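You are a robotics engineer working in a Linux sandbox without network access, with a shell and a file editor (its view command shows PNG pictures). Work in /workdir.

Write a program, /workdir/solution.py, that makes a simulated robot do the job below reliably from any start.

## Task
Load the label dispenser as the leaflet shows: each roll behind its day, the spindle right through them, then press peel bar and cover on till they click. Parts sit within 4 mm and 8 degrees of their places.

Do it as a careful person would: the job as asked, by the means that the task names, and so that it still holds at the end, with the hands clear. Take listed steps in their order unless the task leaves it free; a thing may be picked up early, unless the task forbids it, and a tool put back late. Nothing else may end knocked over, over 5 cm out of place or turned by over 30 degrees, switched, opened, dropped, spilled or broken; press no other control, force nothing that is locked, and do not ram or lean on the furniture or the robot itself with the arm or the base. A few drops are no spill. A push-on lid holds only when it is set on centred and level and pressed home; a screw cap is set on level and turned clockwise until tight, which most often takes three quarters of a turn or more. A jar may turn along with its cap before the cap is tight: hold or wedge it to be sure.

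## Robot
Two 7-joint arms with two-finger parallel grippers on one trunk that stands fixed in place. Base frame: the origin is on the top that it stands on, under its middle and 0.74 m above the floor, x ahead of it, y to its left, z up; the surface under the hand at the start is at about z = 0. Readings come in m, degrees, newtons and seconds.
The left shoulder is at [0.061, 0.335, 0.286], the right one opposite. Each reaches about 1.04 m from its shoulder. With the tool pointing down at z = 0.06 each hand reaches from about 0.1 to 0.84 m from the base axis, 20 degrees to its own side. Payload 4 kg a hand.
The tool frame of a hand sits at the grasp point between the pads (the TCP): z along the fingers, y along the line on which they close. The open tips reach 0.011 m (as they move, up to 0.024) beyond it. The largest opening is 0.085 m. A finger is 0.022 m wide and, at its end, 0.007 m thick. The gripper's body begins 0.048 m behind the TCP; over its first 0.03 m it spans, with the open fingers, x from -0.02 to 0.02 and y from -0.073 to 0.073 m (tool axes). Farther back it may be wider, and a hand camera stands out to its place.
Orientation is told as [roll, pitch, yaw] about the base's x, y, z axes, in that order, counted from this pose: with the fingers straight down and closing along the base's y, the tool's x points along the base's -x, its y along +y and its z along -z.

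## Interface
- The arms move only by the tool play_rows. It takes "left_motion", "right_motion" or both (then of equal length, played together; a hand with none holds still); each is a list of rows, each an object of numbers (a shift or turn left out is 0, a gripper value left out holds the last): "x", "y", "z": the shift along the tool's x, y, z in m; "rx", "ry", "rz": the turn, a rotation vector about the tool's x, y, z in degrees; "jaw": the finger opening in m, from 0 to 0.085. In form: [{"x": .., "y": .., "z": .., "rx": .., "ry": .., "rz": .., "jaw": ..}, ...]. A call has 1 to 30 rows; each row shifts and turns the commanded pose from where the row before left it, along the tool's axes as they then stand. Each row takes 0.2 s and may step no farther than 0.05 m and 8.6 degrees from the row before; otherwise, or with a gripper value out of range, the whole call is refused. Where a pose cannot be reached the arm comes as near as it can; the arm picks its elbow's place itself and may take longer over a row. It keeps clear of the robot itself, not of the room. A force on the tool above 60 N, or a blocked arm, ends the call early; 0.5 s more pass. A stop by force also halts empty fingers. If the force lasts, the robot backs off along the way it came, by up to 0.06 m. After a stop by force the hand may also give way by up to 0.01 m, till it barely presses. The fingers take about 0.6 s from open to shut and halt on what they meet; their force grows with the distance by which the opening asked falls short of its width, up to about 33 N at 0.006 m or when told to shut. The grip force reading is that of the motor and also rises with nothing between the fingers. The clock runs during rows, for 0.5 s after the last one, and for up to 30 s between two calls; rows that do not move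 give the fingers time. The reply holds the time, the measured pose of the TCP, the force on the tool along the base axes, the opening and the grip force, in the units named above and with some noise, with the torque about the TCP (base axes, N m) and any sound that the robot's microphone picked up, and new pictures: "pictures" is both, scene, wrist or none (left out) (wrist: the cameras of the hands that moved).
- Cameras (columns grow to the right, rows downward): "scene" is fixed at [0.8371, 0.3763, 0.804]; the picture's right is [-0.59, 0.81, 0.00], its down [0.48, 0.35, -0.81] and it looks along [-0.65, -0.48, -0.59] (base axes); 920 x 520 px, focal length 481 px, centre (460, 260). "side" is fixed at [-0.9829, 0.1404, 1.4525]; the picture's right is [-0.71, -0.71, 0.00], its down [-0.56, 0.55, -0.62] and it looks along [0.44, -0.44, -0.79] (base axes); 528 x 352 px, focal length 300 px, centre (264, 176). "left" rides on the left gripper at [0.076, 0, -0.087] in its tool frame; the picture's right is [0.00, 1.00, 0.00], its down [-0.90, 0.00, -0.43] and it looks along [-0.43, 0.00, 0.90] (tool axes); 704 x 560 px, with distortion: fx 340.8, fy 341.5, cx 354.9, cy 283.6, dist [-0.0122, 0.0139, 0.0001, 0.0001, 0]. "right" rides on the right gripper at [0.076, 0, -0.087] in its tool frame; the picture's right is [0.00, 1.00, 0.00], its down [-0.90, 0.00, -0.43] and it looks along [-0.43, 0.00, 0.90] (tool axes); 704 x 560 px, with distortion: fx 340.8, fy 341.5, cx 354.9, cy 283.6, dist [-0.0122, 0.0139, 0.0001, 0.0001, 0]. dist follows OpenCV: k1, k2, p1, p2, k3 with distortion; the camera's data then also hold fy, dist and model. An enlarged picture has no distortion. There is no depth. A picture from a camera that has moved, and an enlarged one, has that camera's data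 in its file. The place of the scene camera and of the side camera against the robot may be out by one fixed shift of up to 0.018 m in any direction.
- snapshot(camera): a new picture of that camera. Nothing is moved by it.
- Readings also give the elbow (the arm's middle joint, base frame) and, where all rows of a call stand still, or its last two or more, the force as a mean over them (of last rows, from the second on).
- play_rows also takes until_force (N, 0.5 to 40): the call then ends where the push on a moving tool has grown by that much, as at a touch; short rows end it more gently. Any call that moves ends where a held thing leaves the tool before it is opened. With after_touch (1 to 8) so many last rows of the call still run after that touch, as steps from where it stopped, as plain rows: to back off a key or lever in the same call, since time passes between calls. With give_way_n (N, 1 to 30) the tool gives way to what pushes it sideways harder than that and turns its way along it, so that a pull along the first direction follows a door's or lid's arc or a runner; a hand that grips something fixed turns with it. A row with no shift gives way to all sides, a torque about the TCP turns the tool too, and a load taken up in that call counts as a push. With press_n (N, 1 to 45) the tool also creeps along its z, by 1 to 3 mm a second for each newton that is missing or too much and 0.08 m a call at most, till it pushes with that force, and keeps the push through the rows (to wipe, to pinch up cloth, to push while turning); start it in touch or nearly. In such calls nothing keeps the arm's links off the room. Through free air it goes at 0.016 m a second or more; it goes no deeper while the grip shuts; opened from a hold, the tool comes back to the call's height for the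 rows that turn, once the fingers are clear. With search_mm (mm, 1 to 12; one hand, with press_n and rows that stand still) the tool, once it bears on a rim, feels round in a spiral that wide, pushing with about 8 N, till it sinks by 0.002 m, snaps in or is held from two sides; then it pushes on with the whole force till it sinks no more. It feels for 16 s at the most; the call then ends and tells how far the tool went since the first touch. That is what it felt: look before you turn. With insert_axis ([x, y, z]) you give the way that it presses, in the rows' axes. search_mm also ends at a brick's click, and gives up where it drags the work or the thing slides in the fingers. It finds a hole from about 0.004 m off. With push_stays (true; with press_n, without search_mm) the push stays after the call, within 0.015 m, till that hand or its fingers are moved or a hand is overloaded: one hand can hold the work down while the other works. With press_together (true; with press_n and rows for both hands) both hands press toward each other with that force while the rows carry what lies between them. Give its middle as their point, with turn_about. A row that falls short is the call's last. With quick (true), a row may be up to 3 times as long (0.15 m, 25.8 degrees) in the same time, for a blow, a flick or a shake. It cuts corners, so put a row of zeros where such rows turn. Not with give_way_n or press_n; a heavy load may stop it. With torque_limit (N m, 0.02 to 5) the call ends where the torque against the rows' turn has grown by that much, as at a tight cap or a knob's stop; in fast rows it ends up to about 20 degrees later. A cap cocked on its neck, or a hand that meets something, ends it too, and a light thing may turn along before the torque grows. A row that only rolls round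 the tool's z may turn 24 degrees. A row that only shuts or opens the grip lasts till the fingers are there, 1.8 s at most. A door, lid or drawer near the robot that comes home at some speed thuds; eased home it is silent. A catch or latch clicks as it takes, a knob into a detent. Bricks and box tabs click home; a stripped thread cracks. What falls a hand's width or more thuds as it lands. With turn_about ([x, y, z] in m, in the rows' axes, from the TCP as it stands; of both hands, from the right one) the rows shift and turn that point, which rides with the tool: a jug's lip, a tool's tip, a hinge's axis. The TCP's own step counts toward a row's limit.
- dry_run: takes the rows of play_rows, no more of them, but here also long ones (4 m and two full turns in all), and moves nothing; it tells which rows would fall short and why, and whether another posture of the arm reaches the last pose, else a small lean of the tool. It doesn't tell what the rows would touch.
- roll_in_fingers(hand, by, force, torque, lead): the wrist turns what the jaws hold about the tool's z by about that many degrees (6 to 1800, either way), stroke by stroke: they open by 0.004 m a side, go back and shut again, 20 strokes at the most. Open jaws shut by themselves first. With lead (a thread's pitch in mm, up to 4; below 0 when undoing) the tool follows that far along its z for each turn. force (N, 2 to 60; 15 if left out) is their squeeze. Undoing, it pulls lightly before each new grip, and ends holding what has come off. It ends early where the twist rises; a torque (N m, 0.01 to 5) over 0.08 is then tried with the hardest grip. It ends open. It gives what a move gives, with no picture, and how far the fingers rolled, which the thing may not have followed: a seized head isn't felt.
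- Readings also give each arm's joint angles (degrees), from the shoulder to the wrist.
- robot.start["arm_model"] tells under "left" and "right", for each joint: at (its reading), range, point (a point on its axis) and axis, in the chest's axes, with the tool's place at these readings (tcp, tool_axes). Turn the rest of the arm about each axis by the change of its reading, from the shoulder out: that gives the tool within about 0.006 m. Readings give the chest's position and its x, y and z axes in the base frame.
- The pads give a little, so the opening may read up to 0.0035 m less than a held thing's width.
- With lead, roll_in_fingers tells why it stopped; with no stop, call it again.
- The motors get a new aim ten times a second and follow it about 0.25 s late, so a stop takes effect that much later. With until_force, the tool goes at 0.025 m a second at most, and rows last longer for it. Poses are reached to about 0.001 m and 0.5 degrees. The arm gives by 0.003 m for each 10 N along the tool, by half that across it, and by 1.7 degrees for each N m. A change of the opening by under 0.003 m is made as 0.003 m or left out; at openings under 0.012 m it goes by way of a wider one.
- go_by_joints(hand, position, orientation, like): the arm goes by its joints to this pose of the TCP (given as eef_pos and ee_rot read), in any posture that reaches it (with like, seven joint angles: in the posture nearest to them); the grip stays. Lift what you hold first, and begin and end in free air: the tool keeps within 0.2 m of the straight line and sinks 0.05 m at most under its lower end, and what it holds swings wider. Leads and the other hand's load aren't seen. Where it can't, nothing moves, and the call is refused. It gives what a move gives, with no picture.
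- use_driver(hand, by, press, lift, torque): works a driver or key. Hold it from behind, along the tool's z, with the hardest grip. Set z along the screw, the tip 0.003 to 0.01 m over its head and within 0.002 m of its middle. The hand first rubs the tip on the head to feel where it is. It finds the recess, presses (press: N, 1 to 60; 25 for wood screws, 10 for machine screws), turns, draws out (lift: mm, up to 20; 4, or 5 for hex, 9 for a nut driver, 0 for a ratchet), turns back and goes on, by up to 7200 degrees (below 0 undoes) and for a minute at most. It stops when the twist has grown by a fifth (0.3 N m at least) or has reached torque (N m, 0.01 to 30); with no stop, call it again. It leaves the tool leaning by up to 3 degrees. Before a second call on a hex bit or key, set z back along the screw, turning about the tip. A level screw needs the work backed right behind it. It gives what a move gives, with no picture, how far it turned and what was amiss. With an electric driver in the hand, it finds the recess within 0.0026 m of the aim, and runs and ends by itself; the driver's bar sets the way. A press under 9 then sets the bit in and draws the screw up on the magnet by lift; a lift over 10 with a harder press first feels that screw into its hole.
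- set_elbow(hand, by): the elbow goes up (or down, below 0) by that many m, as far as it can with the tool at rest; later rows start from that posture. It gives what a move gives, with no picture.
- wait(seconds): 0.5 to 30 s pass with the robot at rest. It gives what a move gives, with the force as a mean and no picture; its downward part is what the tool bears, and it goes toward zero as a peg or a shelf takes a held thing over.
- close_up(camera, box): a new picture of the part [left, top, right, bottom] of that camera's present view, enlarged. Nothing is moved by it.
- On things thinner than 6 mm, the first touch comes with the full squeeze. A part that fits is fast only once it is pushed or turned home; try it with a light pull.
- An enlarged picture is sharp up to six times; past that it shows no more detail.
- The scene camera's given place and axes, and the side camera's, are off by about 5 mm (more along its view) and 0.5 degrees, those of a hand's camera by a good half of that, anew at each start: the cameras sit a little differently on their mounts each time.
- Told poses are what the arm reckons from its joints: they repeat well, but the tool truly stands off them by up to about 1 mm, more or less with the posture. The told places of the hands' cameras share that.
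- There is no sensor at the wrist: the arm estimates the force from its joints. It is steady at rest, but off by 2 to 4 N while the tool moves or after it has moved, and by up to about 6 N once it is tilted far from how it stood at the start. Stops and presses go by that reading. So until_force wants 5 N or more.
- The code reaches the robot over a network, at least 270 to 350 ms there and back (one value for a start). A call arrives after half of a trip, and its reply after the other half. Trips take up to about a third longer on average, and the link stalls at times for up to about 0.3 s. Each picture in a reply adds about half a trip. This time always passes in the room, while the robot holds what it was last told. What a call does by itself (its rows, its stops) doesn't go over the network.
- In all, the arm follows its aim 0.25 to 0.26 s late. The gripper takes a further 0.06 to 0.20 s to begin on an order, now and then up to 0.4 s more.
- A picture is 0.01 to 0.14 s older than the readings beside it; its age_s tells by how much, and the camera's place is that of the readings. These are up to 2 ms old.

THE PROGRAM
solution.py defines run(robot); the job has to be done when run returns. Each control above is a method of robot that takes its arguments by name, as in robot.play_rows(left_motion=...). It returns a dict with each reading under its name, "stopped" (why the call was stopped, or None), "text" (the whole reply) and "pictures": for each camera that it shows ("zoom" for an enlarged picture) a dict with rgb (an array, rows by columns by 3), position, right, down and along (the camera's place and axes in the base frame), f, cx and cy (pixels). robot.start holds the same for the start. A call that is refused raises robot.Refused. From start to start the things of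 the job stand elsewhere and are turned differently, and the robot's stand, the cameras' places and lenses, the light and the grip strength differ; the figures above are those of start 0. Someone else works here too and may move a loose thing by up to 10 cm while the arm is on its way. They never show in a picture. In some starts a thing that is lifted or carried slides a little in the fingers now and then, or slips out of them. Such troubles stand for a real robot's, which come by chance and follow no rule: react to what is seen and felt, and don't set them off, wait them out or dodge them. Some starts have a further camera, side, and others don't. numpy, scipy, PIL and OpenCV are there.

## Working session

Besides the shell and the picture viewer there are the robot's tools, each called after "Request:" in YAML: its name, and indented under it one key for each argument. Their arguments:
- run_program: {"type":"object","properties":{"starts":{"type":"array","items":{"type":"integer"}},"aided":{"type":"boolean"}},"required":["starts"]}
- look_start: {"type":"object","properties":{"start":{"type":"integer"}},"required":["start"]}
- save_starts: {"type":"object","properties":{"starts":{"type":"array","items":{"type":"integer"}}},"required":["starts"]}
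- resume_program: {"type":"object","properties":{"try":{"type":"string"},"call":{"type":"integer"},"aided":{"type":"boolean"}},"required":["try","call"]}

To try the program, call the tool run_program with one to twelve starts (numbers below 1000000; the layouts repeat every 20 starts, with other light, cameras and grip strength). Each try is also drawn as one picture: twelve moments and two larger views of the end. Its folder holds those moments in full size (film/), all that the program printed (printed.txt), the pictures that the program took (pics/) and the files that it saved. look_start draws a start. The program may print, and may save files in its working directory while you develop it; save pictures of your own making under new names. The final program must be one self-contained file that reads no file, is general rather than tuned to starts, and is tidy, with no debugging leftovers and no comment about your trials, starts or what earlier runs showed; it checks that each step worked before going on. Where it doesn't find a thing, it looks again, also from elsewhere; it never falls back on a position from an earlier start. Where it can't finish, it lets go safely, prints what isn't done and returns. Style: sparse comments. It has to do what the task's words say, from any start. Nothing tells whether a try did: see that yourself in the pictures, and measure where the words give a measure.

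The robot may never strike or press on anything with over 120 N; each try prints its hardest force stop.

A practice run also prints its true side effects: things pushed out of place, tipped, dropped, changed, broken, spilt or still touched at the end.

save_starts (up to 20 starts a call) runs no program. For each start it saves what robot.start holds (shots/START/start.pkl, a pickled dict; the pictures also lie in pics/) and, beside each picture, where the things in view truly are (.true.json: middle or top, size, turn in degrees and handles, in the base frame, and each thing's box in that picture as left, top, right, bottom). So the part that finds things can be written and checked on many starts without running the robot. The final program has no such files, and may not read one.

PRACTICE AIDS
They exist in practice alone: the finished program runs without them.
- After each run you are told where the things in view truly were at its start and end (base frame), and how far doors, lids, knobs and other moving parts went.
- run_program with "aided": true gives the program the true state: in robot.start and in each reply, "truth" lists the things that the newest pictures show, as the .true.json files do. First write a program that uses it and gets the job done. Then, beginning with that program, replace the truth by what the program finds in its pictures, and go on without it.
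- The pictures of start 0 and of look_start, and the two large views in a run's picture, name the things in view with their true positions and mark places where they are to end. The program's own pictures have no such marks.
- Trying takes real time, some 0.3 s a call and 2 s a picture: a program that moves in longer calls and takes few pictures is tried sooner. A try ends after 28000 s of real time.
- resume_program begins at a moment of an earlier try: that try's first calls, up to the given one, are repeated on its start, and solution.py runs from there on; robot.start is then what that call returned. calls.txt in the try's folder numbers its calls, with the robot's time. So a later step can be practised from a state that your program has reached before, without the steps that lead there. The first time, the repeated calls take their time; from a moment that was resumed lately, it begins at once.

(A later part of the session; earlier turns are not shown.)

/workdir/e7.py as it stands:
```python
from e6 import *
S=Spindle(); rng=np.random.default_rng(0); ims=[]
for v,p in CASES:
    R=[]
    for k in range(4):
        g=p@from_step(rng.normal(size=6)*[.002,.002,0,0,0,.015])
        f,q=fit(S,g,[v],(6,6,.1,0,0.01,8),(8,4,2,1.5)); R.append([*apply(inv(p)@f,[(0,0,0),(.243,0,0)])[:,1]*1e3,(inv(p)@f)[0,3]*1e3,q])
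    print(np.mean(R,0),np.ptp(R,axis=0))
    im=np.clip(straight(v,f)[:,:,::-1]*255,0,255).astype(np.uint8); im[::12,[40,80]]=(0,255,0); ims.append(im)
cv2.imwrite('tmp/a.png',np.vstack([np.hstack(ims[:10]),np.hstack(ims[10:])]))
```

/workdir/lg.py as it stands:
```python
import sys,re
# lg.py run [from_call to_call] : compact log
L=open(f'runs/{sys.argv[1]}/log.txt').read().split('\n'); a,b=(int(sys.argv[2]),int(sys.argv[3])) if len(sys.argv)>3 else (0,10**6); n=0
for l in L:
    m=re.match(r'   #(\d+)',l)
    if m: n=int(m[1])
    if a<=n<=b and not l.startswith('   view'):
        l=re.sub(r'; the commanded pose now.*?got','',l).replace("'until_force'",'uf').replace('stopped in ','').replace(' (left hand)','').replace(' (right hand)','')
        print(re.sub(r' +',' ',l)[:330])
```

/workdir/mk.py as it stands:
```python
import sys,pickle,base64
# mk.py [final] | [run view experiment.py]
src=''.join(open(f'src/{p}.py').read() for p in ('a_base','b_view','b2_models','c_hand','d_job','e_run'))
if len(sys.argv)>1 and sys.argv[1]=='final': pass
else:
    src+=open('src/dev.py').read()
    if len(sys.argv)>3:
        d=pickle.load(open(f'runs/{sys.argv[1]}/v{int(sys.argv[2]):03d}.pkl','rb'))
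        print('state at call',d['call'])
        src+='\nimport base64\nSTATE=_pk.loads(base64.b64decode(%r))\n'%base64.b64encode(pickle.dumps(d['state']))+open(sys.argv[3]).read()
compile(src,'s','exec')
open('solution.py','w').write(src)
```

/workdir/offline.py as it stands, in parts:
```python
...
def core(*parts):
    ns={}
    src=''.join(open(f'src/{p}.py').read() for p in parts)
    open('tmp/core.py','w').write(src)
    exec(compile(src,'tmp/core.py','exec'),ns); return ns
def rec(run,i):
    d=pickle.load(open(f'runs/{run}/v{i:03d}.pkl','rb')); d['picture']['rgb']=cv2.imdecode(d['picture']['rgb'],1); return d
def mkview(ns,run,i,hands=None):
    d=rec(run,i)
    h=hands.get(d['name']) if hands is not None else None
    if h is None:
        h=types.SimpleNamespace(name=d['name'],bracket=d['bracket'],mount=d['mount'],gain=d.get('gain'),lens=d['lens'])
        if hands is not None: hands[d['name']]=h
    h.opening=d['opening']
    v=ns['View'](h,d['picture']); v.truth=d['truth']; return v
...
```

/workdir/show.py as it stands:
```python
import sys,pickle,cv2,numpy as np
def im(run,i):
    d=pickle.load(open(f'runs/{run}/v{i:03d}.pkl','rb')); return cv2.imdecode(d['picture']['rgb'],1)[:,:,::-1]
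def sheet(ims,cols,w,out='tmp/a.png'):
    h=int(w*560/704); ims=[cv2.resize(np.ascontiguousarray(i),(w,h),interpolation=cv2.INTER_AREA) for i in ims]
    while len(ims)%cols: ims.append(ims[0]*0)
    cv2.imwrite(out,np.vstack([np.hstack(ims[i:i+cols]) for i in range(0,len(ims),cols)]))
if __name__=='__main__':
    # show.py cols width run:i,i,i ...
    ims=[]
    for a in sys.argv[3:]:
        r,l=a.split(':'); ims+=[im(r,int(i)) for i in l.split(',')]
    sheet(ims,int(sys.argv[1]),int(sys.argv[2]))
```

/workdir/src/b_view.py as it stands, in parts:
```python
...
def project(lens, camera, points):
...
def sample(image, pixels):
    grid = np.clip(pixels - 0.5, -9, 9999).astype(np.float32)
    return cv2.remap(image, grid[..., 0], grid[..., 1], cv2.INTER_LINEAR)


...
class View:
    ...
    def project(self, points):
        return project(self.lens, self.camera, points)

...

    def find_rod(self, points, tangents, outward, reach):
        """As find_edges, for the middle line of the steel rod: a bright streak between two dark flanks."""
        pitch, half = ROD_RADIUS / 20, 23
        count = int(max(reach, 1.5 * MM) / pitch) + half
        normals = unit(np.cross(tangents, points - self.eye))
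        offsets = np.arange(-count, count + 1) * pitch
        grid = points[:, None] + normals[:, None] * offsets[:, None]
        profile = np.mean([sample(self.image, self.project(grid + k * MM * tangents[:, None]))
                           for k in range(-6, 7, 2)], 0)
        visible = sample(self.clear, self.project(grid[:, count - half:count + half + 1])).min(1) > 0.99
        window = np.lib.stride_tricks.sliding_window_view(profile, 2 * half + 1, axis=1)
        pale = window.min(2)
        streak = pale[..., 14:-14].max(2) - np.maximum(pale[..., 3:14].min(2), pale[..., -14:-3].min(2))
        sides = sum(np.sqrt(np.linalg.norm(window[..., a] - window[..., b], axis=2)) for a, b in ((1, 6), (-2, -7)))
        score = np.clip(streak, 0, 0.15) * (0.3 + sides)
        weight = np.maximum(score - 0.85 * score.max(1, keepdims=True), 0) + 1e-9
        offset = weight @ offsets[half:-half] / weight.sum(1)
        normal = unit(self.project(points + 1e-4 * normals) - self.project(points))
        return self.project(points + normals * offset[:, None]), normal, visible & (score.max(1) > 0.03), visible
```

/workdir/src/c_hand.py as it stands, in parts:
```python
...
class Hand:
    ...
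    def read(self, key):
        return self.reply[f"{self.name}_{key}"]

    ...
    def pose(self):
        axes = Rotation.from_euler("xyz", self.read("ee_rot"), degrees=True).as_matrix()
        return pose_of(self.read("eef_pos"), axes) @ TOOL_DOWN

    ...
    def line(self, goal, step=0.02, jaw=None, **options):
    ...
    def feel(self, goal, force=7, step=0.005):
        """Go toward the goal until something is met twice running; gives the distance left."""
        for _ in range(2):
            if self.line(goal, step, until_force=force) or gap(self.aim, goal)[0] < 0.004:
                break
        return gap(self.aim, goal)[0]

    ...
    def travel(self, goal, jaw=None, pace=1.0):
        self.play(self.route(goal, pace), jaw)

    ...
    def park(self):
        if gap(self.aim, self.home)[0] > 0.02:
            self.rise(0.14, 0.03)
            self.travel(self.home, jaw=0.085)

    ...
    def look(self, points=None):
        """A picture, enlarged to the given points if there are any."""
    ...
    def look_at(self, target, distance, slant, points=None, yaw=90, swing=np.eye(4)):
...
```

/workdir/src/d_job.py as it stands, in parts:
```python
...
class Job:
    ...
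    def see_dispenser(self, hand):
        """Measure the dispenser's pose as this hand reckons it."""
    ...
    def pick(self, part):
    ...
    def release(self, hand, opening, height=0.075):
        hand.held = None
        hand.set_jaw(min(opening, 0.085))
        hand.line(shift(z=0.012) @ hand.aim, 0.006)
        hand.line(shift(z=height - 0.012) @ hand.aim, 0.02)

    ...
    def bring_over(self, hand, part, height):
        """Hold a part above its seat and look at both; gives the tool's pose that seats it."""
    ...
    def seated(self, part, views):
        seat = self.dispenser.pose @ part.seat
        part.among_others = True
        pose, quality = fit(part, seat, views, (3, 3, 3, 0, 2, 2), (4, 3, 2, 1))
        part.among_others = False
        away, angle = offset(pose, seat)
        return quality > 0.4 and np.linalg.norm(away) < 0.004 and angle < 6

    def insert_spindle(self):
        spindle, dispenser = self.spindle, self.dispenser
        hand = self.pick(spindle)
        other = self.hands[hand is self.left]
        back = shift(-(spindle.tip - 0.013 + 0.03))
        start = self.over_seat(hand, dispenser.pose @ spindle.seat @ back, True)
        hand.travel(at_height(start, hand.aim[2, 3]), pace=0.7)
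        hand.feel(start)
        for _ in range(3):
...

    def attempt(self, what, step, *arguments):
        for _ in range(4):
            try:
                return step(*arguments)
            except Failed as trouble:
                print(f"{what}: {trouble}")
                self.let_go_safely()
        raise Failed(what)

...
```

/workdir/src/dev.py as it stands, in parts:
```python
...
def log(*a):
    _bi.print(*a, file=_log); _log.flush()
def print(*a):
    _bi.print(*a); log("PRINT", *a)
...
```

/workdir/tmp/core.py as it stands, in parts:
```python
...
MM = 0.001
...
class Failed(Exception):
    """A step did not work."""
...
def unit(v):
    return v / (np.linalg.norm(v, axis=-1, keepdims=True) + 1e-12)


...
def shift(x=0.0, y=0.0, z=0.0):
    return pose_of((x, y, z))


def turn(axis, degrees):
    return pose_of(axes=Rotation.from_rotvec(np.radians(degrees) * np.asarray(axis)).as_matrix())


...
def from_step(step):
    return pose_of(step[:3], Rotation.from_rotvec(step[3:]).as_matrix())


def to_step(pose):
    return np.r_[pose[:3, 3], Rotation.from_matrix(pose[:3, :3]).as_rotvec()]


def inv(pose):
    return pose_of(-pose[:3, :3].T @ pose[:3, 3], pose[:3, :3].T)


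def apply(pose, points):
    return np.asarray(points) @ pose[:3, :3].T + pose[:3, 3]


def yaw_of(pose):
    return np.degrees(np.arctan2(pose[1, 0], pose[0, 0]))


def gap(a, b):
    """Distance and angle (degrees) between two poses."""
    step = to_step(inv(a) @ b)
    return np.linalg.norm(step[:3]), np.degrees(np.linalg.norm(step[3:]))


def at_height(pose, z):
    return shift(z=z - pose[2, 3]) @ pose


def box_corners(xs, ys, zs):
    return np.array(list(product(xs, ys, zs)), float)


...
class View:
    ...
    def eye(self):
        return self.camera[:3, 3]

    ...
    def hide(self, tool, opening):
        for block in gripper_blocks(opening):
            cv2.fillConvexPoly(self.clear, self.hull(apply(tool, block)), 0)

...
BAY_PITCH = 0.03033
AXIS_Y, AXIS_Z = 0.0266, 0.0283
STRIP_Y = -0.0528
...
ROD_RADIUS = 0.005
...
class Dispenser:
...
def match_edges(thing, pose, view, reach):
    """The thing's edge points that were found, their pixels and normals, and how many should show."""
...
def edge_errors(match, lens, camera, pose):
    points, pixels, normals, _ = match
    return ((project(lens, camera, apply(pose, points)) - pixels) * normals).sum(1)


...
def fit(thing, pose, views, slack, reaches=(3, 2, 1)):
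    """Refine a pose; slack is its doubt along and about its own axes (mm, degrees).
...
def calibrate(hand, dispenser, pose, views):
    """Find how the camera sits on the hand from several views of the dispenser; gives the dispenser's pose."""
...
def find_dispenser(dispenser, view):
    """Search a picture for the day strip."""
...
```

View /workdir/tmp/a.png

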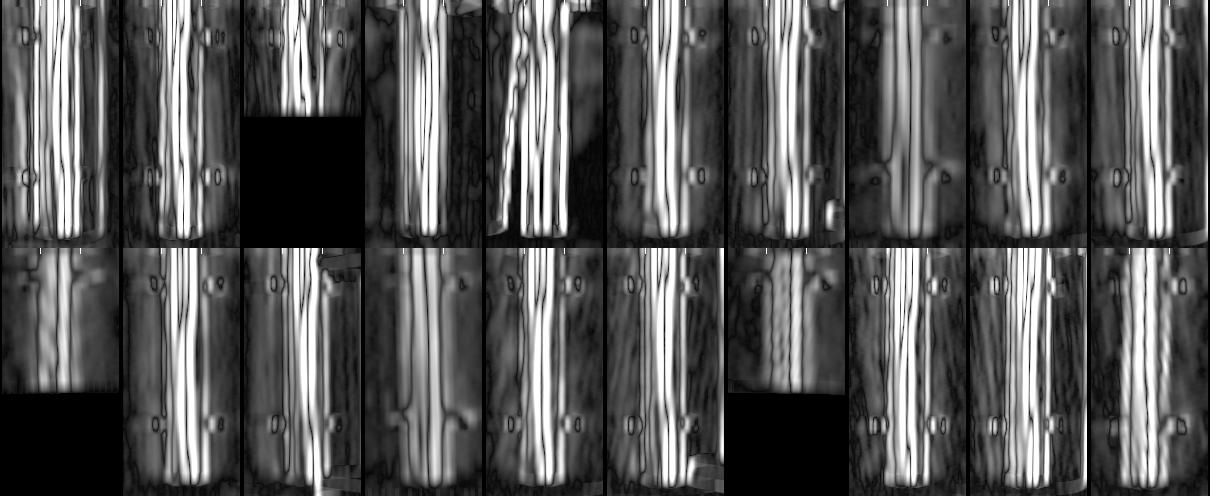

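```bash
cd /workdir && python3 - <<'E'
p='src/b_view.py'; s=open(p).read()
old=s[s.index("    def find_rod("):]
new='''    def find_rod(self, points, tangents, outward, reach):
        """As find_edges, for the middle line of the steel rod: a streaky band with a bright line along it."""
        pitch, half = ROD_RADIUS / 20, 32
        count = int(max(reach, 2 * MM) / pitch) + half
        normals = unit(np.cross(tangents, points - self.eye))
        offsets = np.arange(-count, count + 1) * pitch
        grid = points[:, None] + normals[:, None] * offsets[:, None]
        profile = np.mean([sample(self.image, self.project(grid + k * MM * tangents[:, None]))
                           for k in range(-6, 7, 2)], 0)
        visible = sample(self.clear, self.project(grid[:, count - 26:count + 27])).min(1) > 0.99
        window = np.lib.stride_tricks.sliding_window_view(profile, 2 * half + 1, axis=1)
        pale = window.min(2)
        shine = pale[..., 22:-22].max(2) - np.maximum(pale[..., 12:22].min(2), pale[..., -22:-12].min(2))
        steps = np.minimum(np.linalg.norm(window[..., 4:] - window[..., :-4], axis=2), 0.06)
        band = steps[..., 8:-8].mean(2) - (steps[..., :7].mean(2) + steps[..., -7:].mean(2)) / 3
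        score = band * np.clip(shine / 0.06, 0, 1)
        weight = np.maximum(score - 0.85 * score.max(1, keepdims=True), 0) + 1e-9
        offset = weight @ offsets[half:-half] / weight.sum(1)
        normal = unit(self.project(points + 1e-4 * normals) - self.project(points))
        return self.project(points + normals * offset[:, None]), normal, visible & (score.max(1) > 0.012), visible
'''
open(p,'w').write(s.replace(old,new))
E
python3 e7.py
```

```text
[-0.74 -0.56  0.44  0.89] [0.01 0.01 0.01 0.01]
[-0.03 -0.49  0.31  0.9 ] [0.   0.01 0.   0.01]
[ 0.05 -1.09  2.    0.81] [0.   0.36 0.01 0.02]
[-0.33 -0.14 -0.72  0.62] [0.05 0.03 0.07 0.  ]
[-0.32  0.2   1.81  0.58] [1.05 0.37 0.17 0.07]
[ 0.38  0.68 -0.65  0.87] [0.   0.01 0.   0.  ]
[0.37 0.71 0.05 0.83] [0.   0.   0.01 0.02]
[ 0.41 -1.41  0.48  0.9 ] [0.01 0.08 0.05 0.01]
[-0.6   1.7  -0.5   0.82] [0.   0.04 0.   0.01]
[-0.36  0.37  0.24  0.83] [0.   0.   0.   0.02]
[-1.17  1.98 -0.24  0.97] [0.02 0.05 0.04 0.02]
[ 0.85  2.56 -0.38  0.93] [0. 0. 0. 0.]
[ 0.94  1.62 -0.51  0.83] [0.   0.   0.02 0.02]
[ 0.26 -0.64  0.48  0.94] [0.17 0.09 0.05 0.03]
[-0.47 -0.12 -0.36  0.9 ] [0. 0. 0. 0.]
[-0.48 -0.15 -0.13  0.83] [0.   0.   0.01 0.  ]
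[0.65 0.06 0.9  0.99] [0.01 0.01 0.01 0.  ]
[0.36 0.35 0.99 0.94] [0.   0.02 0.   0.01]
[ 0.47 -0.15  1.11  0.81] [0.02 0.02 0.02 0.01]
[-0.53 -1.43  1.42  0.96] [0.   0.   0.01 0.  ]
```

View /workdir/tmp/a.png

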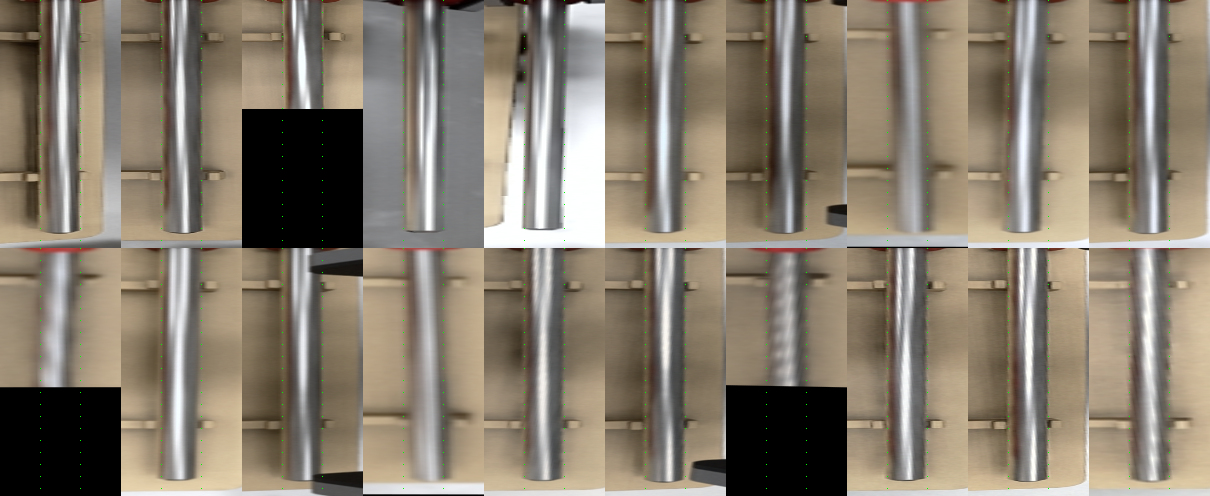

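```bash
cd /workdir && python3 - <<'E'
p='src/d_job.py'; s=open(p).read()
old=s[s.index("    def insert_spindle(self):"):s.index("    def attempt(self")]
new='''    def line_up(self, hand, back):
        """Bring the held spindle into line with its holes, as seen from two sides by the other hand."""
        spindle, dispenser, other = self.spindle, self.dispenser, self.hands[hand is self.left]
        for _ in range(3):
            held = hand.pose @ hand.holds
            region = np.r_[apply(held, spindle.corners), apply(dispenser.pose, box_corners((-0.03, 0.11), (-0.065, 0), (0,)))]
            views = [other.look_at(apply(held, (0.19, 0, 0)), 0.27, -8, region, swing=turn(Y, degrees)) for degrees in (38, 0)]
            for view in views:
                view.hide(hand.pose, hand.opening)
            held, quality = fit(spindle, held, views, (3, 1.5, 2, 0, 6, 0.7), (25, 12, 6, 3, 2))
            if quality < 0.4:
                raise Failed("it has shifted in the fingers")
            dispenser.pose, quality = fit(dispenser, dispenser.pose, views, (2, 2, 0.3, 0, 0, 0.1), (4, 2, 1))
            if quality < 0.25:
                raise Failed("the dispenser has been moved")
            hand.holds = inv(hand.pose) @ held
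            wanted = dispenser.pose @ spindle.seat @ shift(-back)
            hand.line(self.over_seat(hand, wanted, back), 0.003)
            miss = apply(inv(wanted) @ held, [(0, 0, 0), (spindle.tip, 0, 0)])[:, 1:]
            log('miss', miss * 1000, self.robot.truth.get('roll spindle'))
            if abs(miss).max() < 0.005:
                return other.park()
        raise Failed("it does not stay in line")

    def insert_spindle(self):
        spindle, dispenser = self.spindle, self.dispenser
        hand = self.pick(spindle)
        back = spindle.tip + 0.012
        start = self.over_seat(hand, dispenser.pose @ spindle.seat @ shift(-back), back)
        hand.travel(at_height(start, hand.aim[2, 3]), pace=0.7)
        if hand.feel(start) > 0.003:
            raise Failed("something is in the way")
        self.line_up(hand, back)
        goal = self.over_seat(hand, dispenser.pose @ spindle.seat @ shift(0.003), 0, hand.aim)
        log('left', hand.feel(goal, 8), self.robot.truth.get('roll spindle'))
        hand.look()
        log(self.robot.truth.get('roll spindle'), self.robot.truth.get('label dispenser'))
        self.release(hand, spindle.width + 0.008)

    def press_on(self, part):
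        self.see_dispenser(self.right)
        hand = self.pick(part)
        goal = self.bring_over(hand, part, 0.03)
        log('left to go', hand.feel(goal, 8, 0.004))
        hand.look()
        hand.line(shift(z=-0.02) @ goal, 0.0015, until_force=30)
        log('left to go', (hand.pose - goal)[:3, 3])
        hand.look()
        log(self.robot.truth.get('peel bar'), self.robot.truth.get('dispenser cover'))
        self.release(hand, part.width + 0.008)

    @staticmethod
    def over_seat(hand, seat, run=0.0, like=None):
        """The tool's pose that puts the held part at a pose; a round one with the jaws as level as the arm allows."""
        if not isinstance(hand.held, (Roll, Spindle)):
            return seat @ inv(hand.holds)
        closing = inv(hand.holds)[:3, 1]
        level = -np.degrees(np.arctan(closing[2] / closing[1]))
        poses = [seat @ turn(X, level + lean) @ inv(hand.holds) for lean in sorted(range(-14, 15, 2), key=abs)]
        if like is not None:
            return min(poses, key=lambda pose: gap(pose, like)[1])

        def ease(pose):
            return min(hand.ease(shift(*(s * seat[:3, 0])) @ pose) for s in np.linspace(0, run, 6))

        return next((pose for pose in poses if ease(pose) > -1), max(poses, key=ease))

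'''
open(p,'w').write(s.replace(old,new))
E
cat > x.py <<'E'
def experiment(job, robot):
    L, R = job.hands
    job.rolls[6].done = True
    L.mount = from_step(np.array([-4.94,1.53,0.17,-0.03,0.06,-0.01])/[1e3,1e3,1e3,57.3,57.3,57.3])
    R.mount = from_step(np.array([1.53,-2.94,-4.88,0.09,-0.02,-0.01])/[1e3,1e3,1e3,57.3,57.3,57.3])
    v = job.see_dispenser(L)
    log([job.seated(r, [v]) for r in job.rolls])
    job.insert_spindle()
    R.look_at(apply(job.dispenser.pose@job.spindle.seat, (0, 0, 0)), 0.22, 0)
    log(robot.truth.get('roll spindle'))
    job.press_on(job.bar)
    job.press_on(job.cover)
    job.see_dispenser(R)
    R.look_at(apply(job.dispenser.pose, (0, 0, 0.03)), 0.27, 0, apply(job.dispenser.pose, job.dispenser.corners), swing=turn(Y, 45))
    R.park()
E
python3 mk.py 013_start0 58 x.py
```

```text
state at call 196
```

Request:
resume_program:
  try: "013_start0"
  call: 196
  aided: true

```text
start 0: the program ran to its end; ended at 524 s after 94 calls; force stops 0; side effects: none; picture: runs/016_start0/film.png
truly, at the start (base frame, m): label dispenser middle [0.28, -0.039, 0.032], turned 151.0 degrees; monday label roll middle [0.244, 0.243, 0.034], turned 7.0 degrees; tuesday label roll middle [0.339, 0.17, 0.034], turned 7.0 degrees; wednesday label roll middle [0.319, 0.336, 0.034], turned 7.0 degrees; thursday label roll middle [0.25, 0.187, 0.034], turned 7.0 degrees; friday label roll middle [0.326, 0.281, 0.034], turned 7.0 degrees; saturday label roll middle [0.237, 0.298, 0.034], turned 7.0 degrees; sunday label roll middle [0.332, 0.225, 0.034], turned 7.0 degrees; roll spindle middle [0.312, -0.321, 0.021], turned 179.0 degrees; peel bar middle [0.347, -0.32, 0.023], turned -91.0 degrees; dispenser cover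 middle [0.414, -0.321, 0.025], turned -91.0 degrees; parts rest middle [0.372, -0.32, 0.01], turned -91.0 degrees; label dispenser leaflet middle [0.581, -0.036, 0.133], turned -87.0 degrees; roll board middle [0.286, 0.248, 0.007], turned -83.0 degrees
truly, at the end (base frame, m): label dispenser middle [0.254, -0.029, 0.032], turned -91.0 degrees; monday label roll middle [0.282, 0.06, 0.036], turned -1.0 degrees; tuesday label roll middle [0.282, 0.031, 0.035], turned 179.0 degrees; wednesday label roll middle [0.281, 0.0, 0.035], turned 179.0 degrees; thursday label roll middle [0.281, -0.03, 0.035], turned -1.0 degrees; friday label roll middle [0.281, -0.059, 0.035], turned 179.0 degrees; saturday label roll middle [0.28, -0.089, 0.036], turned -1.0 degrees; sunday label roll middle [0.28, -0.119, 0.035], turned 179.0 degrees; roll spindle middle [0.281, -0.05, 0.032], turned -178.0 degrees; peel bar middle [0.225, -0.028, 0.023], turned -91.0 degrees; dispenser cover middle [0.281, -0.029, 0.065], turned -90.0 degrees; parts rest middle [0.372, -0.32, 0.01], turned -91.0 degrees; green t-shirt middle [0.392, -0.727, 0.044], its own corners (two of the hem, then the upper outer ends) [[0.297, -0.737, 0.005], [0.402, -0.708, 0.002], [0.312, -0.857, 0.012], [0.322, -0.667, 0.001]], the middle of its top edge [0.503, -0.76, 0.005], 12% lying open; roll board middle [0.289, 0.248, 0.007], turned -83.0 degrees
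```

```bash
cd /workdir && python3 lg.py 016_start0 | grep -v "roll in seated" | cut -c1-230 | sed -n '3,200p' | awk '{ if ($0 ~ /^ #/ && $0 !~ /TOUCH|heard|uf/) next; print }'
```

```text
[np.True_, np.True_, np.True_, np.True_, np.False_, np.True_, np.True_]
fit spindle in inspect v[3]: [ 309.4 -438.9 17. ] yaw 88.91 tilt 0.55 q=0.94 moved [-0.1 1.1 -1. 0. -0.3 -0.2]
fit spindle in inspect v[3, 4]: [ 310.6 -437.7 19.1] yaw 88.97 tilt 0.44 q=0.93 moved [ 1.2 -1.2 2.1 0. 0.1 0.1]
 #13 t=378 r [ 310.2 -433.9 76. ] [0.0, 0.7, -91.1] {uf: 7} F[-1.6, -1.0, -0.1] w26.8 j-21 21 2 136 -4 22 116 
fit spindle in pick v[5]: [ 310.9 -433.9 20.6] yaw 88.81 tilt 0.69 q=0.88 moved [ 3.8 -0.2 1.5 -0. -0.2 -0.2]
 #15 t=381 r [ 310.4 -430. 37.3] [0.0, 0.7, -91.1] {uf: 7} F[0.1, -1.3, 0.1] w26.8 j-22 28 0 138 -4 12 116 
fit spindle in pick v[6]: [ 310.7 -433.8 20.8] yaw 88.85 tilt 0.84 q=0.90 moved [ 0.1 0.2 0.2 0. -0.2 0. ]
 #21 t=390 r [ 286.3 -409.7 52.6] [-4.0, 0.1, -89.7] {uf: 7} F[0.3, 0.4, -0.5] w19.6 j-15 25 4 139 -1 18 110 
fit spindle in line_up v[7, 8]: [ 287.5 -413.8 36.5] yaw 90.65 tilt -1.65 q=0.64 moved [-0.1 -2.3 0.8 -0. 1.9 0.3]
fit dispenser in line_up v[7, 8]: [258. -28.1 7.4] yaw -89.83 tilt 0.00 q=0.76 moved [-2. -0.4 0. 0. 0. -0. ]
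miss [[-1.72035403 0.81926685]
 [ 0.2809639 -6.1889333 ]] {'name': 'roll spindle', 'centre': [0.284, -0.299, 0.036], 'size': [0.02, 0.02, 0.254], 'yaw': -180.0, 'tilt': 90, 'foot_top_z': [0.023, 0.048]}
fit spindle in line_up v[9, 10]: [ 287.5 -408.8 37.7] yaw 90.91 tilt -0.87 q=0.61 moved [ 2.9 -1.5 1.7 -0. 1. 0.8]
fit dispenser in line_up v[9, 10]: [257.6 -28.1 7.1] yaw -89.86 tilt 0.00 q=0.79 moved [-0. -0.4 -0.2 0. 0. -0. ]
miss [[-2.43455202 2.28270114]
 [ 0.84982726 -1.40261491]] {'name': 'roll spindle', 'centre': [0.282, -0.301, 0.035], 'size': [0.02, 0.02, 0.254], 'yaw': 176.0, 'tilt': 91, 'foot_top_z': [0.021, 0.05]}
 #33 t=421 r [ 281.8 -260.8 51.8] [-6.0, 2.7, -91.2] {uf: 8} F[0.9, -0.9, -3.2] w19.3 j13 25 1 140 -13 19 90 
 #34 t=426 r [ 281.1 -159.3 52.3] [-6.1, 2.8, -91.1] {uf: 8} F[-0.6, -0.8, -2.4] w19.3 j32 27 1 133 -15 23 72 row 22: TOUCH
 #35 t=428 r [ 281.3 -157.8 52.1] [-5.9, 2.3, -91.1] {uf: 8} F[-1.8, 0.2, -0.7] w19.3 j33 27 1 133 -15 23 71 row 2: TOUCH
left 0.005725215660510917 {'name': 'roll spindle', 'centre': [0.282, -0.049, 0.034], 'size': [0.02, 0.02, 0.254], 'yaw': -179.0, 'tilt': 89, 'foot_top_z': [0.02, 0.048]}
{'name': 'roll spindle', 'centre': [0.282, -0.049, 0.034], 'size': [0.02, 0.02, 0.254], 'yaw': -179.0, 'tilt': 89, 'foot_top_z': [0.02, 0.048]} {'name': 'label dispenser', 'centre': [0.254, -0.029, 0.032], 'size': [0.234, 0.126, 0
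{'name': 'roll spindle', 'centre': [0.281, -0.049, 0.032], 'size': [0.02, 0.02, 0.254], 'yaw': -178.0, 'tilt': 89, 'foot_top_z': [0.017, 0.048]}
fit dispenser in see_dispenser v[13]: [255.2 -27.8 7.3] yaw -90.74 tilt 0.00 q=0.75 moved [-0.3 -2.4 0.3 0. 0. -0.9]
fit peel bar in inspect v[14]: [ 348.6 -318.2 23.5] yaw -90.05 tilt 1.54 q=1.00 moved [-0.3 1.5 1.9 0. -0.1 0.6]
fit peel bar in inspect v[14, 15]: [ 346.9 -320.4 20.6] yaw -90.85 tilt 0.12 q=0.85 moved [ 2.1 -1.7 -2.9 0. 1.4 -0.8]
 #49 t=450 r [ 347.4 -290.5 81.4] [-0.1, -0.1, -90.7] {uf: 7} F[-0.7, -0.2, -1.7] w23.9 j20 22 15 133 -13 25 96 
fit peel bar in pick v[16]: [ 346.6 -319.7 22.6] yaw -90.87 tilt -0.05 q=0.92 moved [-0.7 -0.4 2. -0. 0.2 -0. ]
 #51 t=453 r [ 347.2 -290.1 43.5] [-0.1, -0.1, -90.7] {uf: 7} F[-1.4, -0.1, -0.2] w23.9 j15 28 10 135 -17 17 99 
fit peel bar in pick v[17]: [ 346.6 -319.7 23.6] yaw -90.90 tilt 0.10 q=0.90 moved [-0. -0. 1. 0. -0.1 -0. ]
 #57 t=463 r [225.3 1.3 74.5] [-0.2, 1.1, -90.3] {uf: 7} F[0.2, 0.1, 0.7] w12.1 j73 29 14 120 -15 31 42 
fit peel bar in bring_over v[18]: [225.2 -25.4 56. ] yaw -90.34 tilt 0.15 q=1.00 moved [-2. 0.6 1.8 0. -0.8 0.2]
fit dispenser in bring_over v[18]: [254.9 -27. 7.9] yaw -90.77 tilt 0.00 q=0.64 moved [-0.8 -0.3 0.5 0. 0. -0. ]
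 #59 t=466 r [225.2 1. 45.1] [-0.3, 1.0, -90.8] {uf: 8} F[0.0, 1.4, 3.7] w12.1 j71 33 12 121 -17 25 43 
left to go 0.0
 #61 t=470 r [225.5 1.5 43.3] [-0.4, 1.5, -90.8] {uf: 30} F[0.5, 0.5, 1.6] w12.1 j70 33 11 122 -17 24 43 heard: snap | row 11: TOUCH
left to go [0.00068087 0.00081104 0.00085371]
{'name': 'peel bar', 'centre': [0.225, -0.028, 0.023], 'size': [0.224, 0.012, 0.014], 'yaw': -91.0, 'tilt': 0, 'foot_top_z': [0.016, 0.03]} {'name': 'dispenser cover', 'centre': [0.414, -0.321, 0.025], 'size': [0.241, 0.063, 0.034
fit dispenser in see_dispenser v[21]: [255.2 -27.9 7.5] yaw -90.87 tilt 0.00 q=0.74 moved [ 0.1 0. 0.5 0. 0. -0.1]
fit cover in inspect v[22]: [ 415.9 -320.5 36.8] yaw -90.74 tilt 0.25 q=1.00 moved [ 1.2 1.1 -0.2 0. -0. -0.1]
fit cover in inspect v[22, 23]: [ 414.1 -320.3 33.8] yaw -90.78 tilt 0.19 q=0.86 moved [-0.2 -1.7 -3. 0. 0.1 -0. ]
 #73 t=489 r [ 413.6 -320.9 94.3] [0.1, -0.2, -90.7] {uf: 7} F[-0.5, 0.5, -0.1] w32.0 j9 25 10 121 -7 33 95 
fit cover in pick v[24]: [ 413.9 -317.6 36.5] yaw -90.93 tilt 0.70 q=1.00 moved [-2.7 -0.3 2.7 0. -0.5 -0.1]
 #75 t=492 r [ 413.1 -318.5 56.6] [0.3, -0.6, -90.7] {uf: 7} F[-1.0, -0.5, -0.1] w32.0 j8 30 8 123 -8 26 95 
fit cover in pick v[25]: [ 413.7 -317. 37.1] yaw -90.95 tilt 0.97 q=0.98 moved [-0.6 -0.2 0.7 0. -0.3 -0. ]
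fit cover in bring_over v[26]: [280.5 -28.9 102.2] yaw -90.47 tilt 0.43 q=0.93 moved [ 0.7 0.5 -0.1 0. -0.4 0.1]
fit dispenser in bring_over v[26]: [254.5 -26.8 7.4] yaw -90.64 tilt 0.00 q=0.79 moved [-1.1 -0.7 -0.1 0. 0. 0.2]
 #82 t=504 r [280.3 -27.9 98.9] [0.6, 0.6, -90.5] {uf: 8} F[0.6, 1.0, -1.4] w16.0 j58 26 6 118 -4 35 40 row 8: TOUCH
 #83 t=506 r [280.3 -28. 97.7] [0.7, 0.8, -90.4] {uf: 8} F[1.3, 3.0, -1.9] w16.0 j58 26 6 118 -4 34 40 row 2: TOUCH
left to go 0.004730657063848929
 #85 t=509 r [280.5 -27.4 96. ] [0.6, 0.8, -90.4] {uf: 30} F[1.6, 1.3, -2.1] w16.0 j58 26 5 118 -4 34 40 heard: snap | row 12: TOUCH
left to go [-4.50779794e-05 9.80057182e-04 3.00899242e-03]
{'name': 'peel bar', 'centre': [0.225, -0.028, 0.023], 'size': [0.224, 0.012, 0.014], 'yaw': -91.0, 'tilt': 0, 'foot_top_z': [0.016, 0.03]} {'name': 'dispenser cover', 'centre': [0.281, -0.029, 0.065], 'size': [0.241, 0.063, 0.034
fit dispenser in see_dispenser v[29]: [255.3 -27.9 7.3] yaw -90.77 tilt 0.00 q=0.76 moved [-0.1 0.1 0.3 0. 0. 0.1]
cpu 5 s
```

```bash
cd /workdir && python3 show.py 2 640 016_start0:12,30,9,28
```

```text
(no output)
```

View /workdir/tmp/a.png

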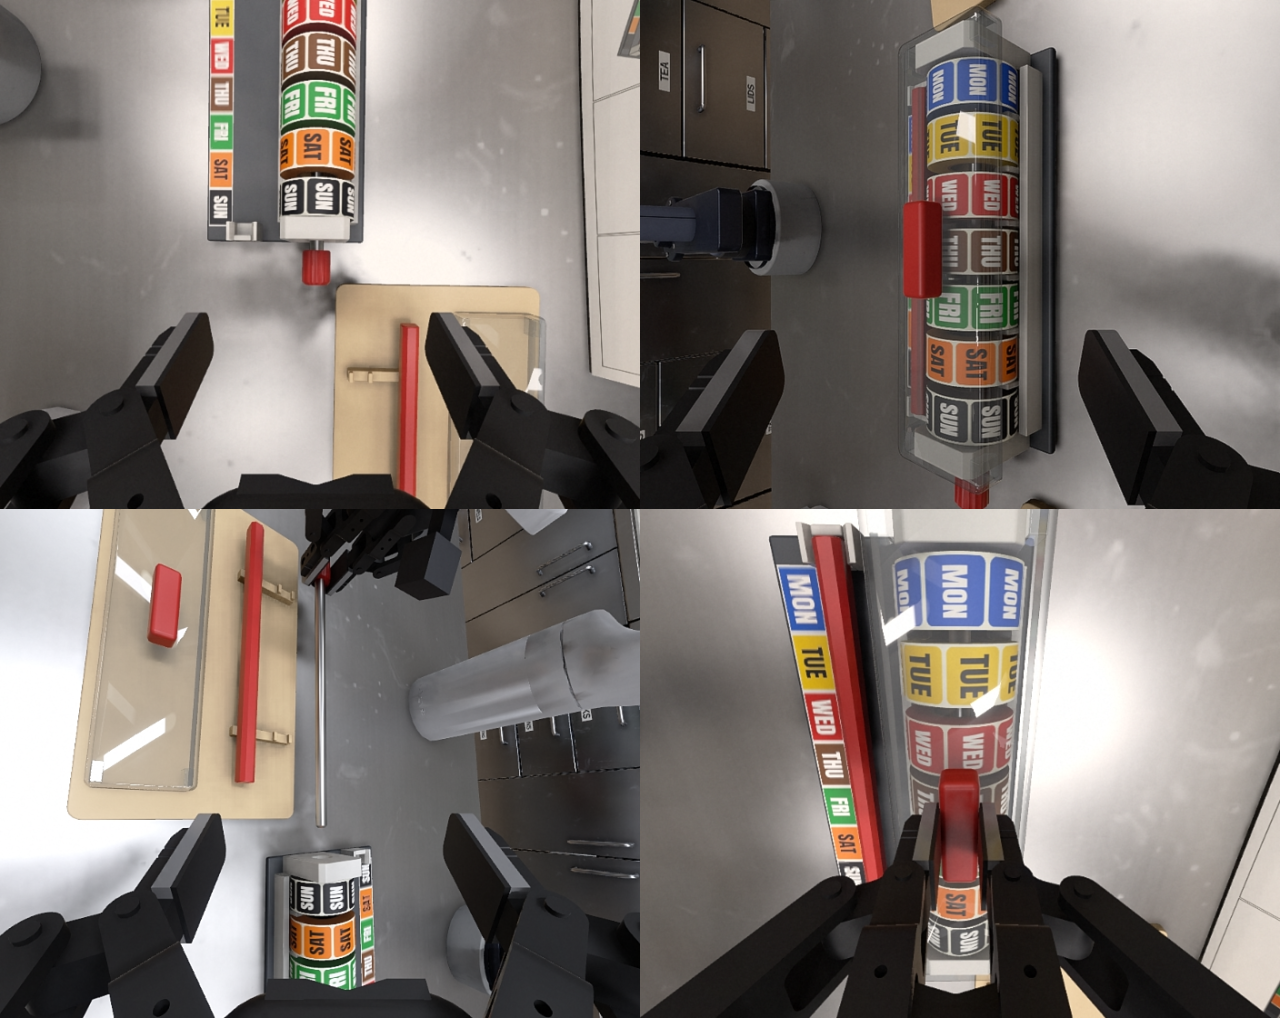

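```bash
cd /workdir && cat > e5.py <<'E'
from offline import *
ns=core('a_base','b_view','b2_models'); globals().update(ns)
np.set_printoptions(linewidth=200,precision=2,suppress=True)
K=[1e3,1e3,1e3,57.3,57.3,57.3]
for run in ('013_start0','010_start1'):
  near=rec(run,12)['name']
  for idx in ((3,4,5,6),(7,8,9,10)):
   for extra in ((),(12,),(12,13)):
    if extra and rec(run,idx[0])['name']!=near: continue
    hands={}
    V=[mkview(ns,run,i,hands) for i in idx+extra]; h=V[0].hand; h.mount=np.eye(4)
    D=Dispenser(); p,q=find_dispenser(D,V[0])
    p=calibrate(h,D,p,V)
    print(run,h.name,extra,to_step(h.mount)*K,p[:3,3]*1e3,round(yaw_of(p),2))
    if extra==(12,13):
        for v in V: f,q=fit(D,p,[v],(5,5,5,1,1,1)); print('    ',to_step(inv(p)@f)*K,round(q,2))
E
python3 e5.py; python3 show.py 2 600 016_start0:24,25
```

```text
013_start0 right () [ 1.53 -2.94 -4.88  0.09 -0.02 -0.01] [280.07 -38.69   6.91] 151.29
013_start0 right (12,) [ 1.28 -1.9  -4.63  0.28  0.04 -0.02] [280.14 -38.82   6.8 ] 151.31
013_start0 right (12, 13) [ 1.25 -1.37 -4.48  0.39  0.06 -0.02] [280.21 -38.86   6.78] 151.31
     [ 0.04  0.19 -0.1  -0.15  0.22 -0.  ] 0.96
     [ 0.16 -0.39 -0.5  -0.25  0.28 -0.  ] 0.88
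     [ 0.2   0.09 -0.34 -0.01  0.07  0.02] 0.86
     [ 0.13  0.05 -0.3   0.03  0.14  0.02] 0.97
     [-0.22  0.04  0.61  0.09 -0.01  0.  ] 0.92
     [-0.4  -0.09  1.    0.08 -0.05 -0.01] 0.97
013_start0 left () [-4.94  1.53  0.17 -0.03  0.06 -0.01] [280.81 -39.19   7.  ] 151.28
010_start1 right () [ 0.19 -0.08 -6.66  0.03  0.07 -0.  ] [257.94  13.36   6.95] -151.29
010_start1 right (12,) [ 0.07  0.39 -6.45  0.13  0.11 -0.02] [258.03  13.41   6.86] -151.27
010_start1 right (12, 13) [-0.    0.82 -6.26  0.22  0.14 -0.03] [258.09  13.46   6.82] -151.27
     [ 0.17  0.2  -0.19  0.22 -0.02  0.01] 1.0
     [ 0.07 -0.25 -0.32  0.54 -0.05  0.01] 1.0
     [ 0.19  0.12 -0.21  0.48  0.18  0.02] 1.0
     [ 0.17  0.19 -0.46  0.13 -0.03  0.  ] 0.98
     [-0.29 -0.11  1.01  0.14  0.13 -0.  ] 0.96
     [-0.46 -0.15  1.18  0.06  0.1  -0.02] 0.98
010_start1 left () [-0.37  2.32  2.06 -0.04 -0.03 -0.03] [258.61  13.84   7.16] -151.41
```

View /workdir/tmp/a.png

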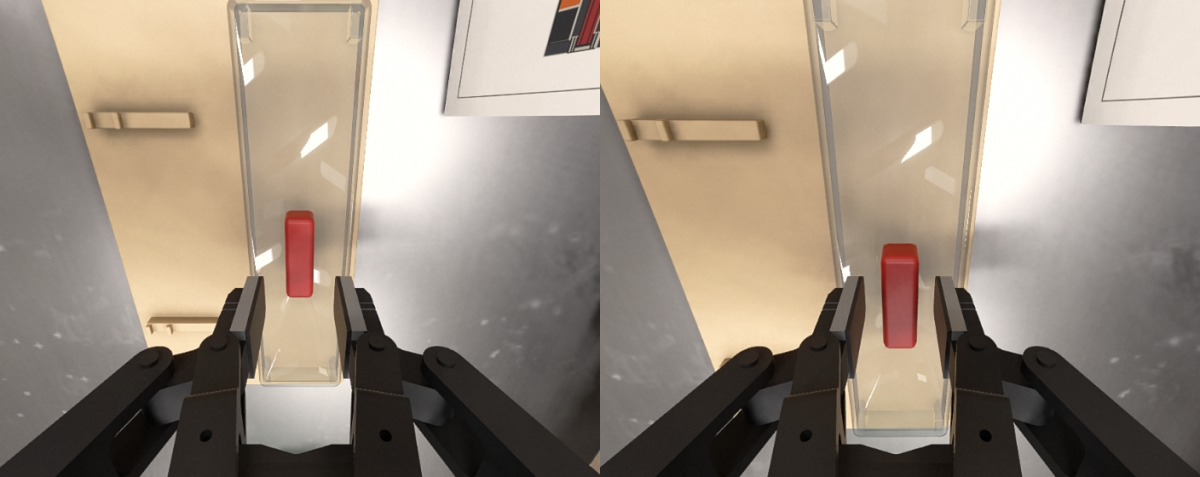

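```bash
cd /workdir && cat > e9.py <<'E'
from offline import *
ns=core('a_base','b_view','b2_models'); globals().update(ns)
np.set_printoptions(linewidth=200,precision=2,suppress=True)
K=np.array([1e3,1e3,1e3,57.3,57.3,57.3])
for run,idx in (('013_start0',(3,4,5,6,12,13)),('010_start1',(3,4,5,6,12,13))):
    hands={}
    V=[mkview(ns,run,i,hands) for i in idx]; h=V[0].hand; h.mount=np.eye(4)
    D=Dispenser(); p,q=find_dispenser(D,V[0]); p=calibrate(h,D,p,V)
    M=[match_edges(D,fit(D,p,[v],(5,5,5,1,1,1))[0],v,.001) for v in V]
    def warp(P,d):
        P=P.copy(); bay=np.round(P[:,0]/BAY_PITCH); strip=P[:,1]<-.02
        cx=bay*BAY_PITCH; cy=np.where(strip,STRIP_Y,AXIS_Y)
        P[:,0]=bay*(BAY_PITCH+d[0])+(P[:,0]-cx)*np.where(strip,1+d[1]/.01395,1+d[3]/.01114)
        P[:,1]=cy+np.where(strip,0,d[5])+(P[:,1]-cy)*np.where(strip,1+d[2]/.0088,1+d[4]/.0076)
        P[:,2]+=np.where(strip,0,d[6])
        return P
    def err(x):
        mount=h.mount@from_step(x[:6]*[.004,.004,.004,.004,.004,.004]); mv=p@from_step(x[6:12]*[.01,.01,.0005,0,0,.03])
        T=[edge_errors((warp(m[0],x[12:19]*.002),*m[1:]),v.lens,v.told@mount,mv@from_step(o*[.0003,.0003,.0003,.002,.002,.001]))/.6 for v,m,o in zip(V,M,x[19:].reshape(-1,6))]
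        return np.r_[np.concatenate(T),x]
    x=least_squares(err,np.zeros(19+6*len(V)),loss='soft_l1').x
    print(run,to_step(h.mount@from_step(x[:6]*.004))*K,'dims',x[12:19]*2+[30.33,13.95,8.8,11.14,7.6,79.4,0],'z',x[8]*.5)
    print(x[19:].reshape(-1,6)*[.3,.3,.3,.11,.11,.057])
E
python3 e9.py
```

```text
013_start0 [ 1.3  -0.99 -2.08  0.47 -0.   -0.05] dims [30.07 13.83  8.82 11.07  7.55 78.64 -0.07] z -0.09540357984076112
[[ 0.02  0.09  0.1  -0.01  0.06  0.01]
 [-0.07 -0.14 -0.13 -0.04  0.11  0.01]
 [-0.03 -0.16 -0.01 -0.02  0.11  0.02]
 [ 0.15 -0.01 -0.02  0.05  0.04  0.01]
 [ 0.04  0.15 -0.07  0.01  0.04 -0.02]
 [-0.11  0.06  0.08  0.01  0.04 -0.03]]
010_start1 [-0.41  0.56 -3.5   0.15  0.21 -0.02] dims [30.02 13.72  8.57 11.09  7.6  78.53  0.05] z -0.11688696068526916
[[ 0.18  0.02  0.09 -0.    0.    0.01]
 [-0.07 -0.08 -0.09  0.    0.04 -0.  ]
 [ 0.09  0.05 -0.03  0.02  0.07  0.01]
 [ 0.08  0.11  0.05  0.03  0.01  0.  ]
 [-0.05 -0.01  0.03 -0.02  0.06 -0.  ]
 [-0.26 -0.08 -0.1  -0.07  0.03 -0.02]]
```

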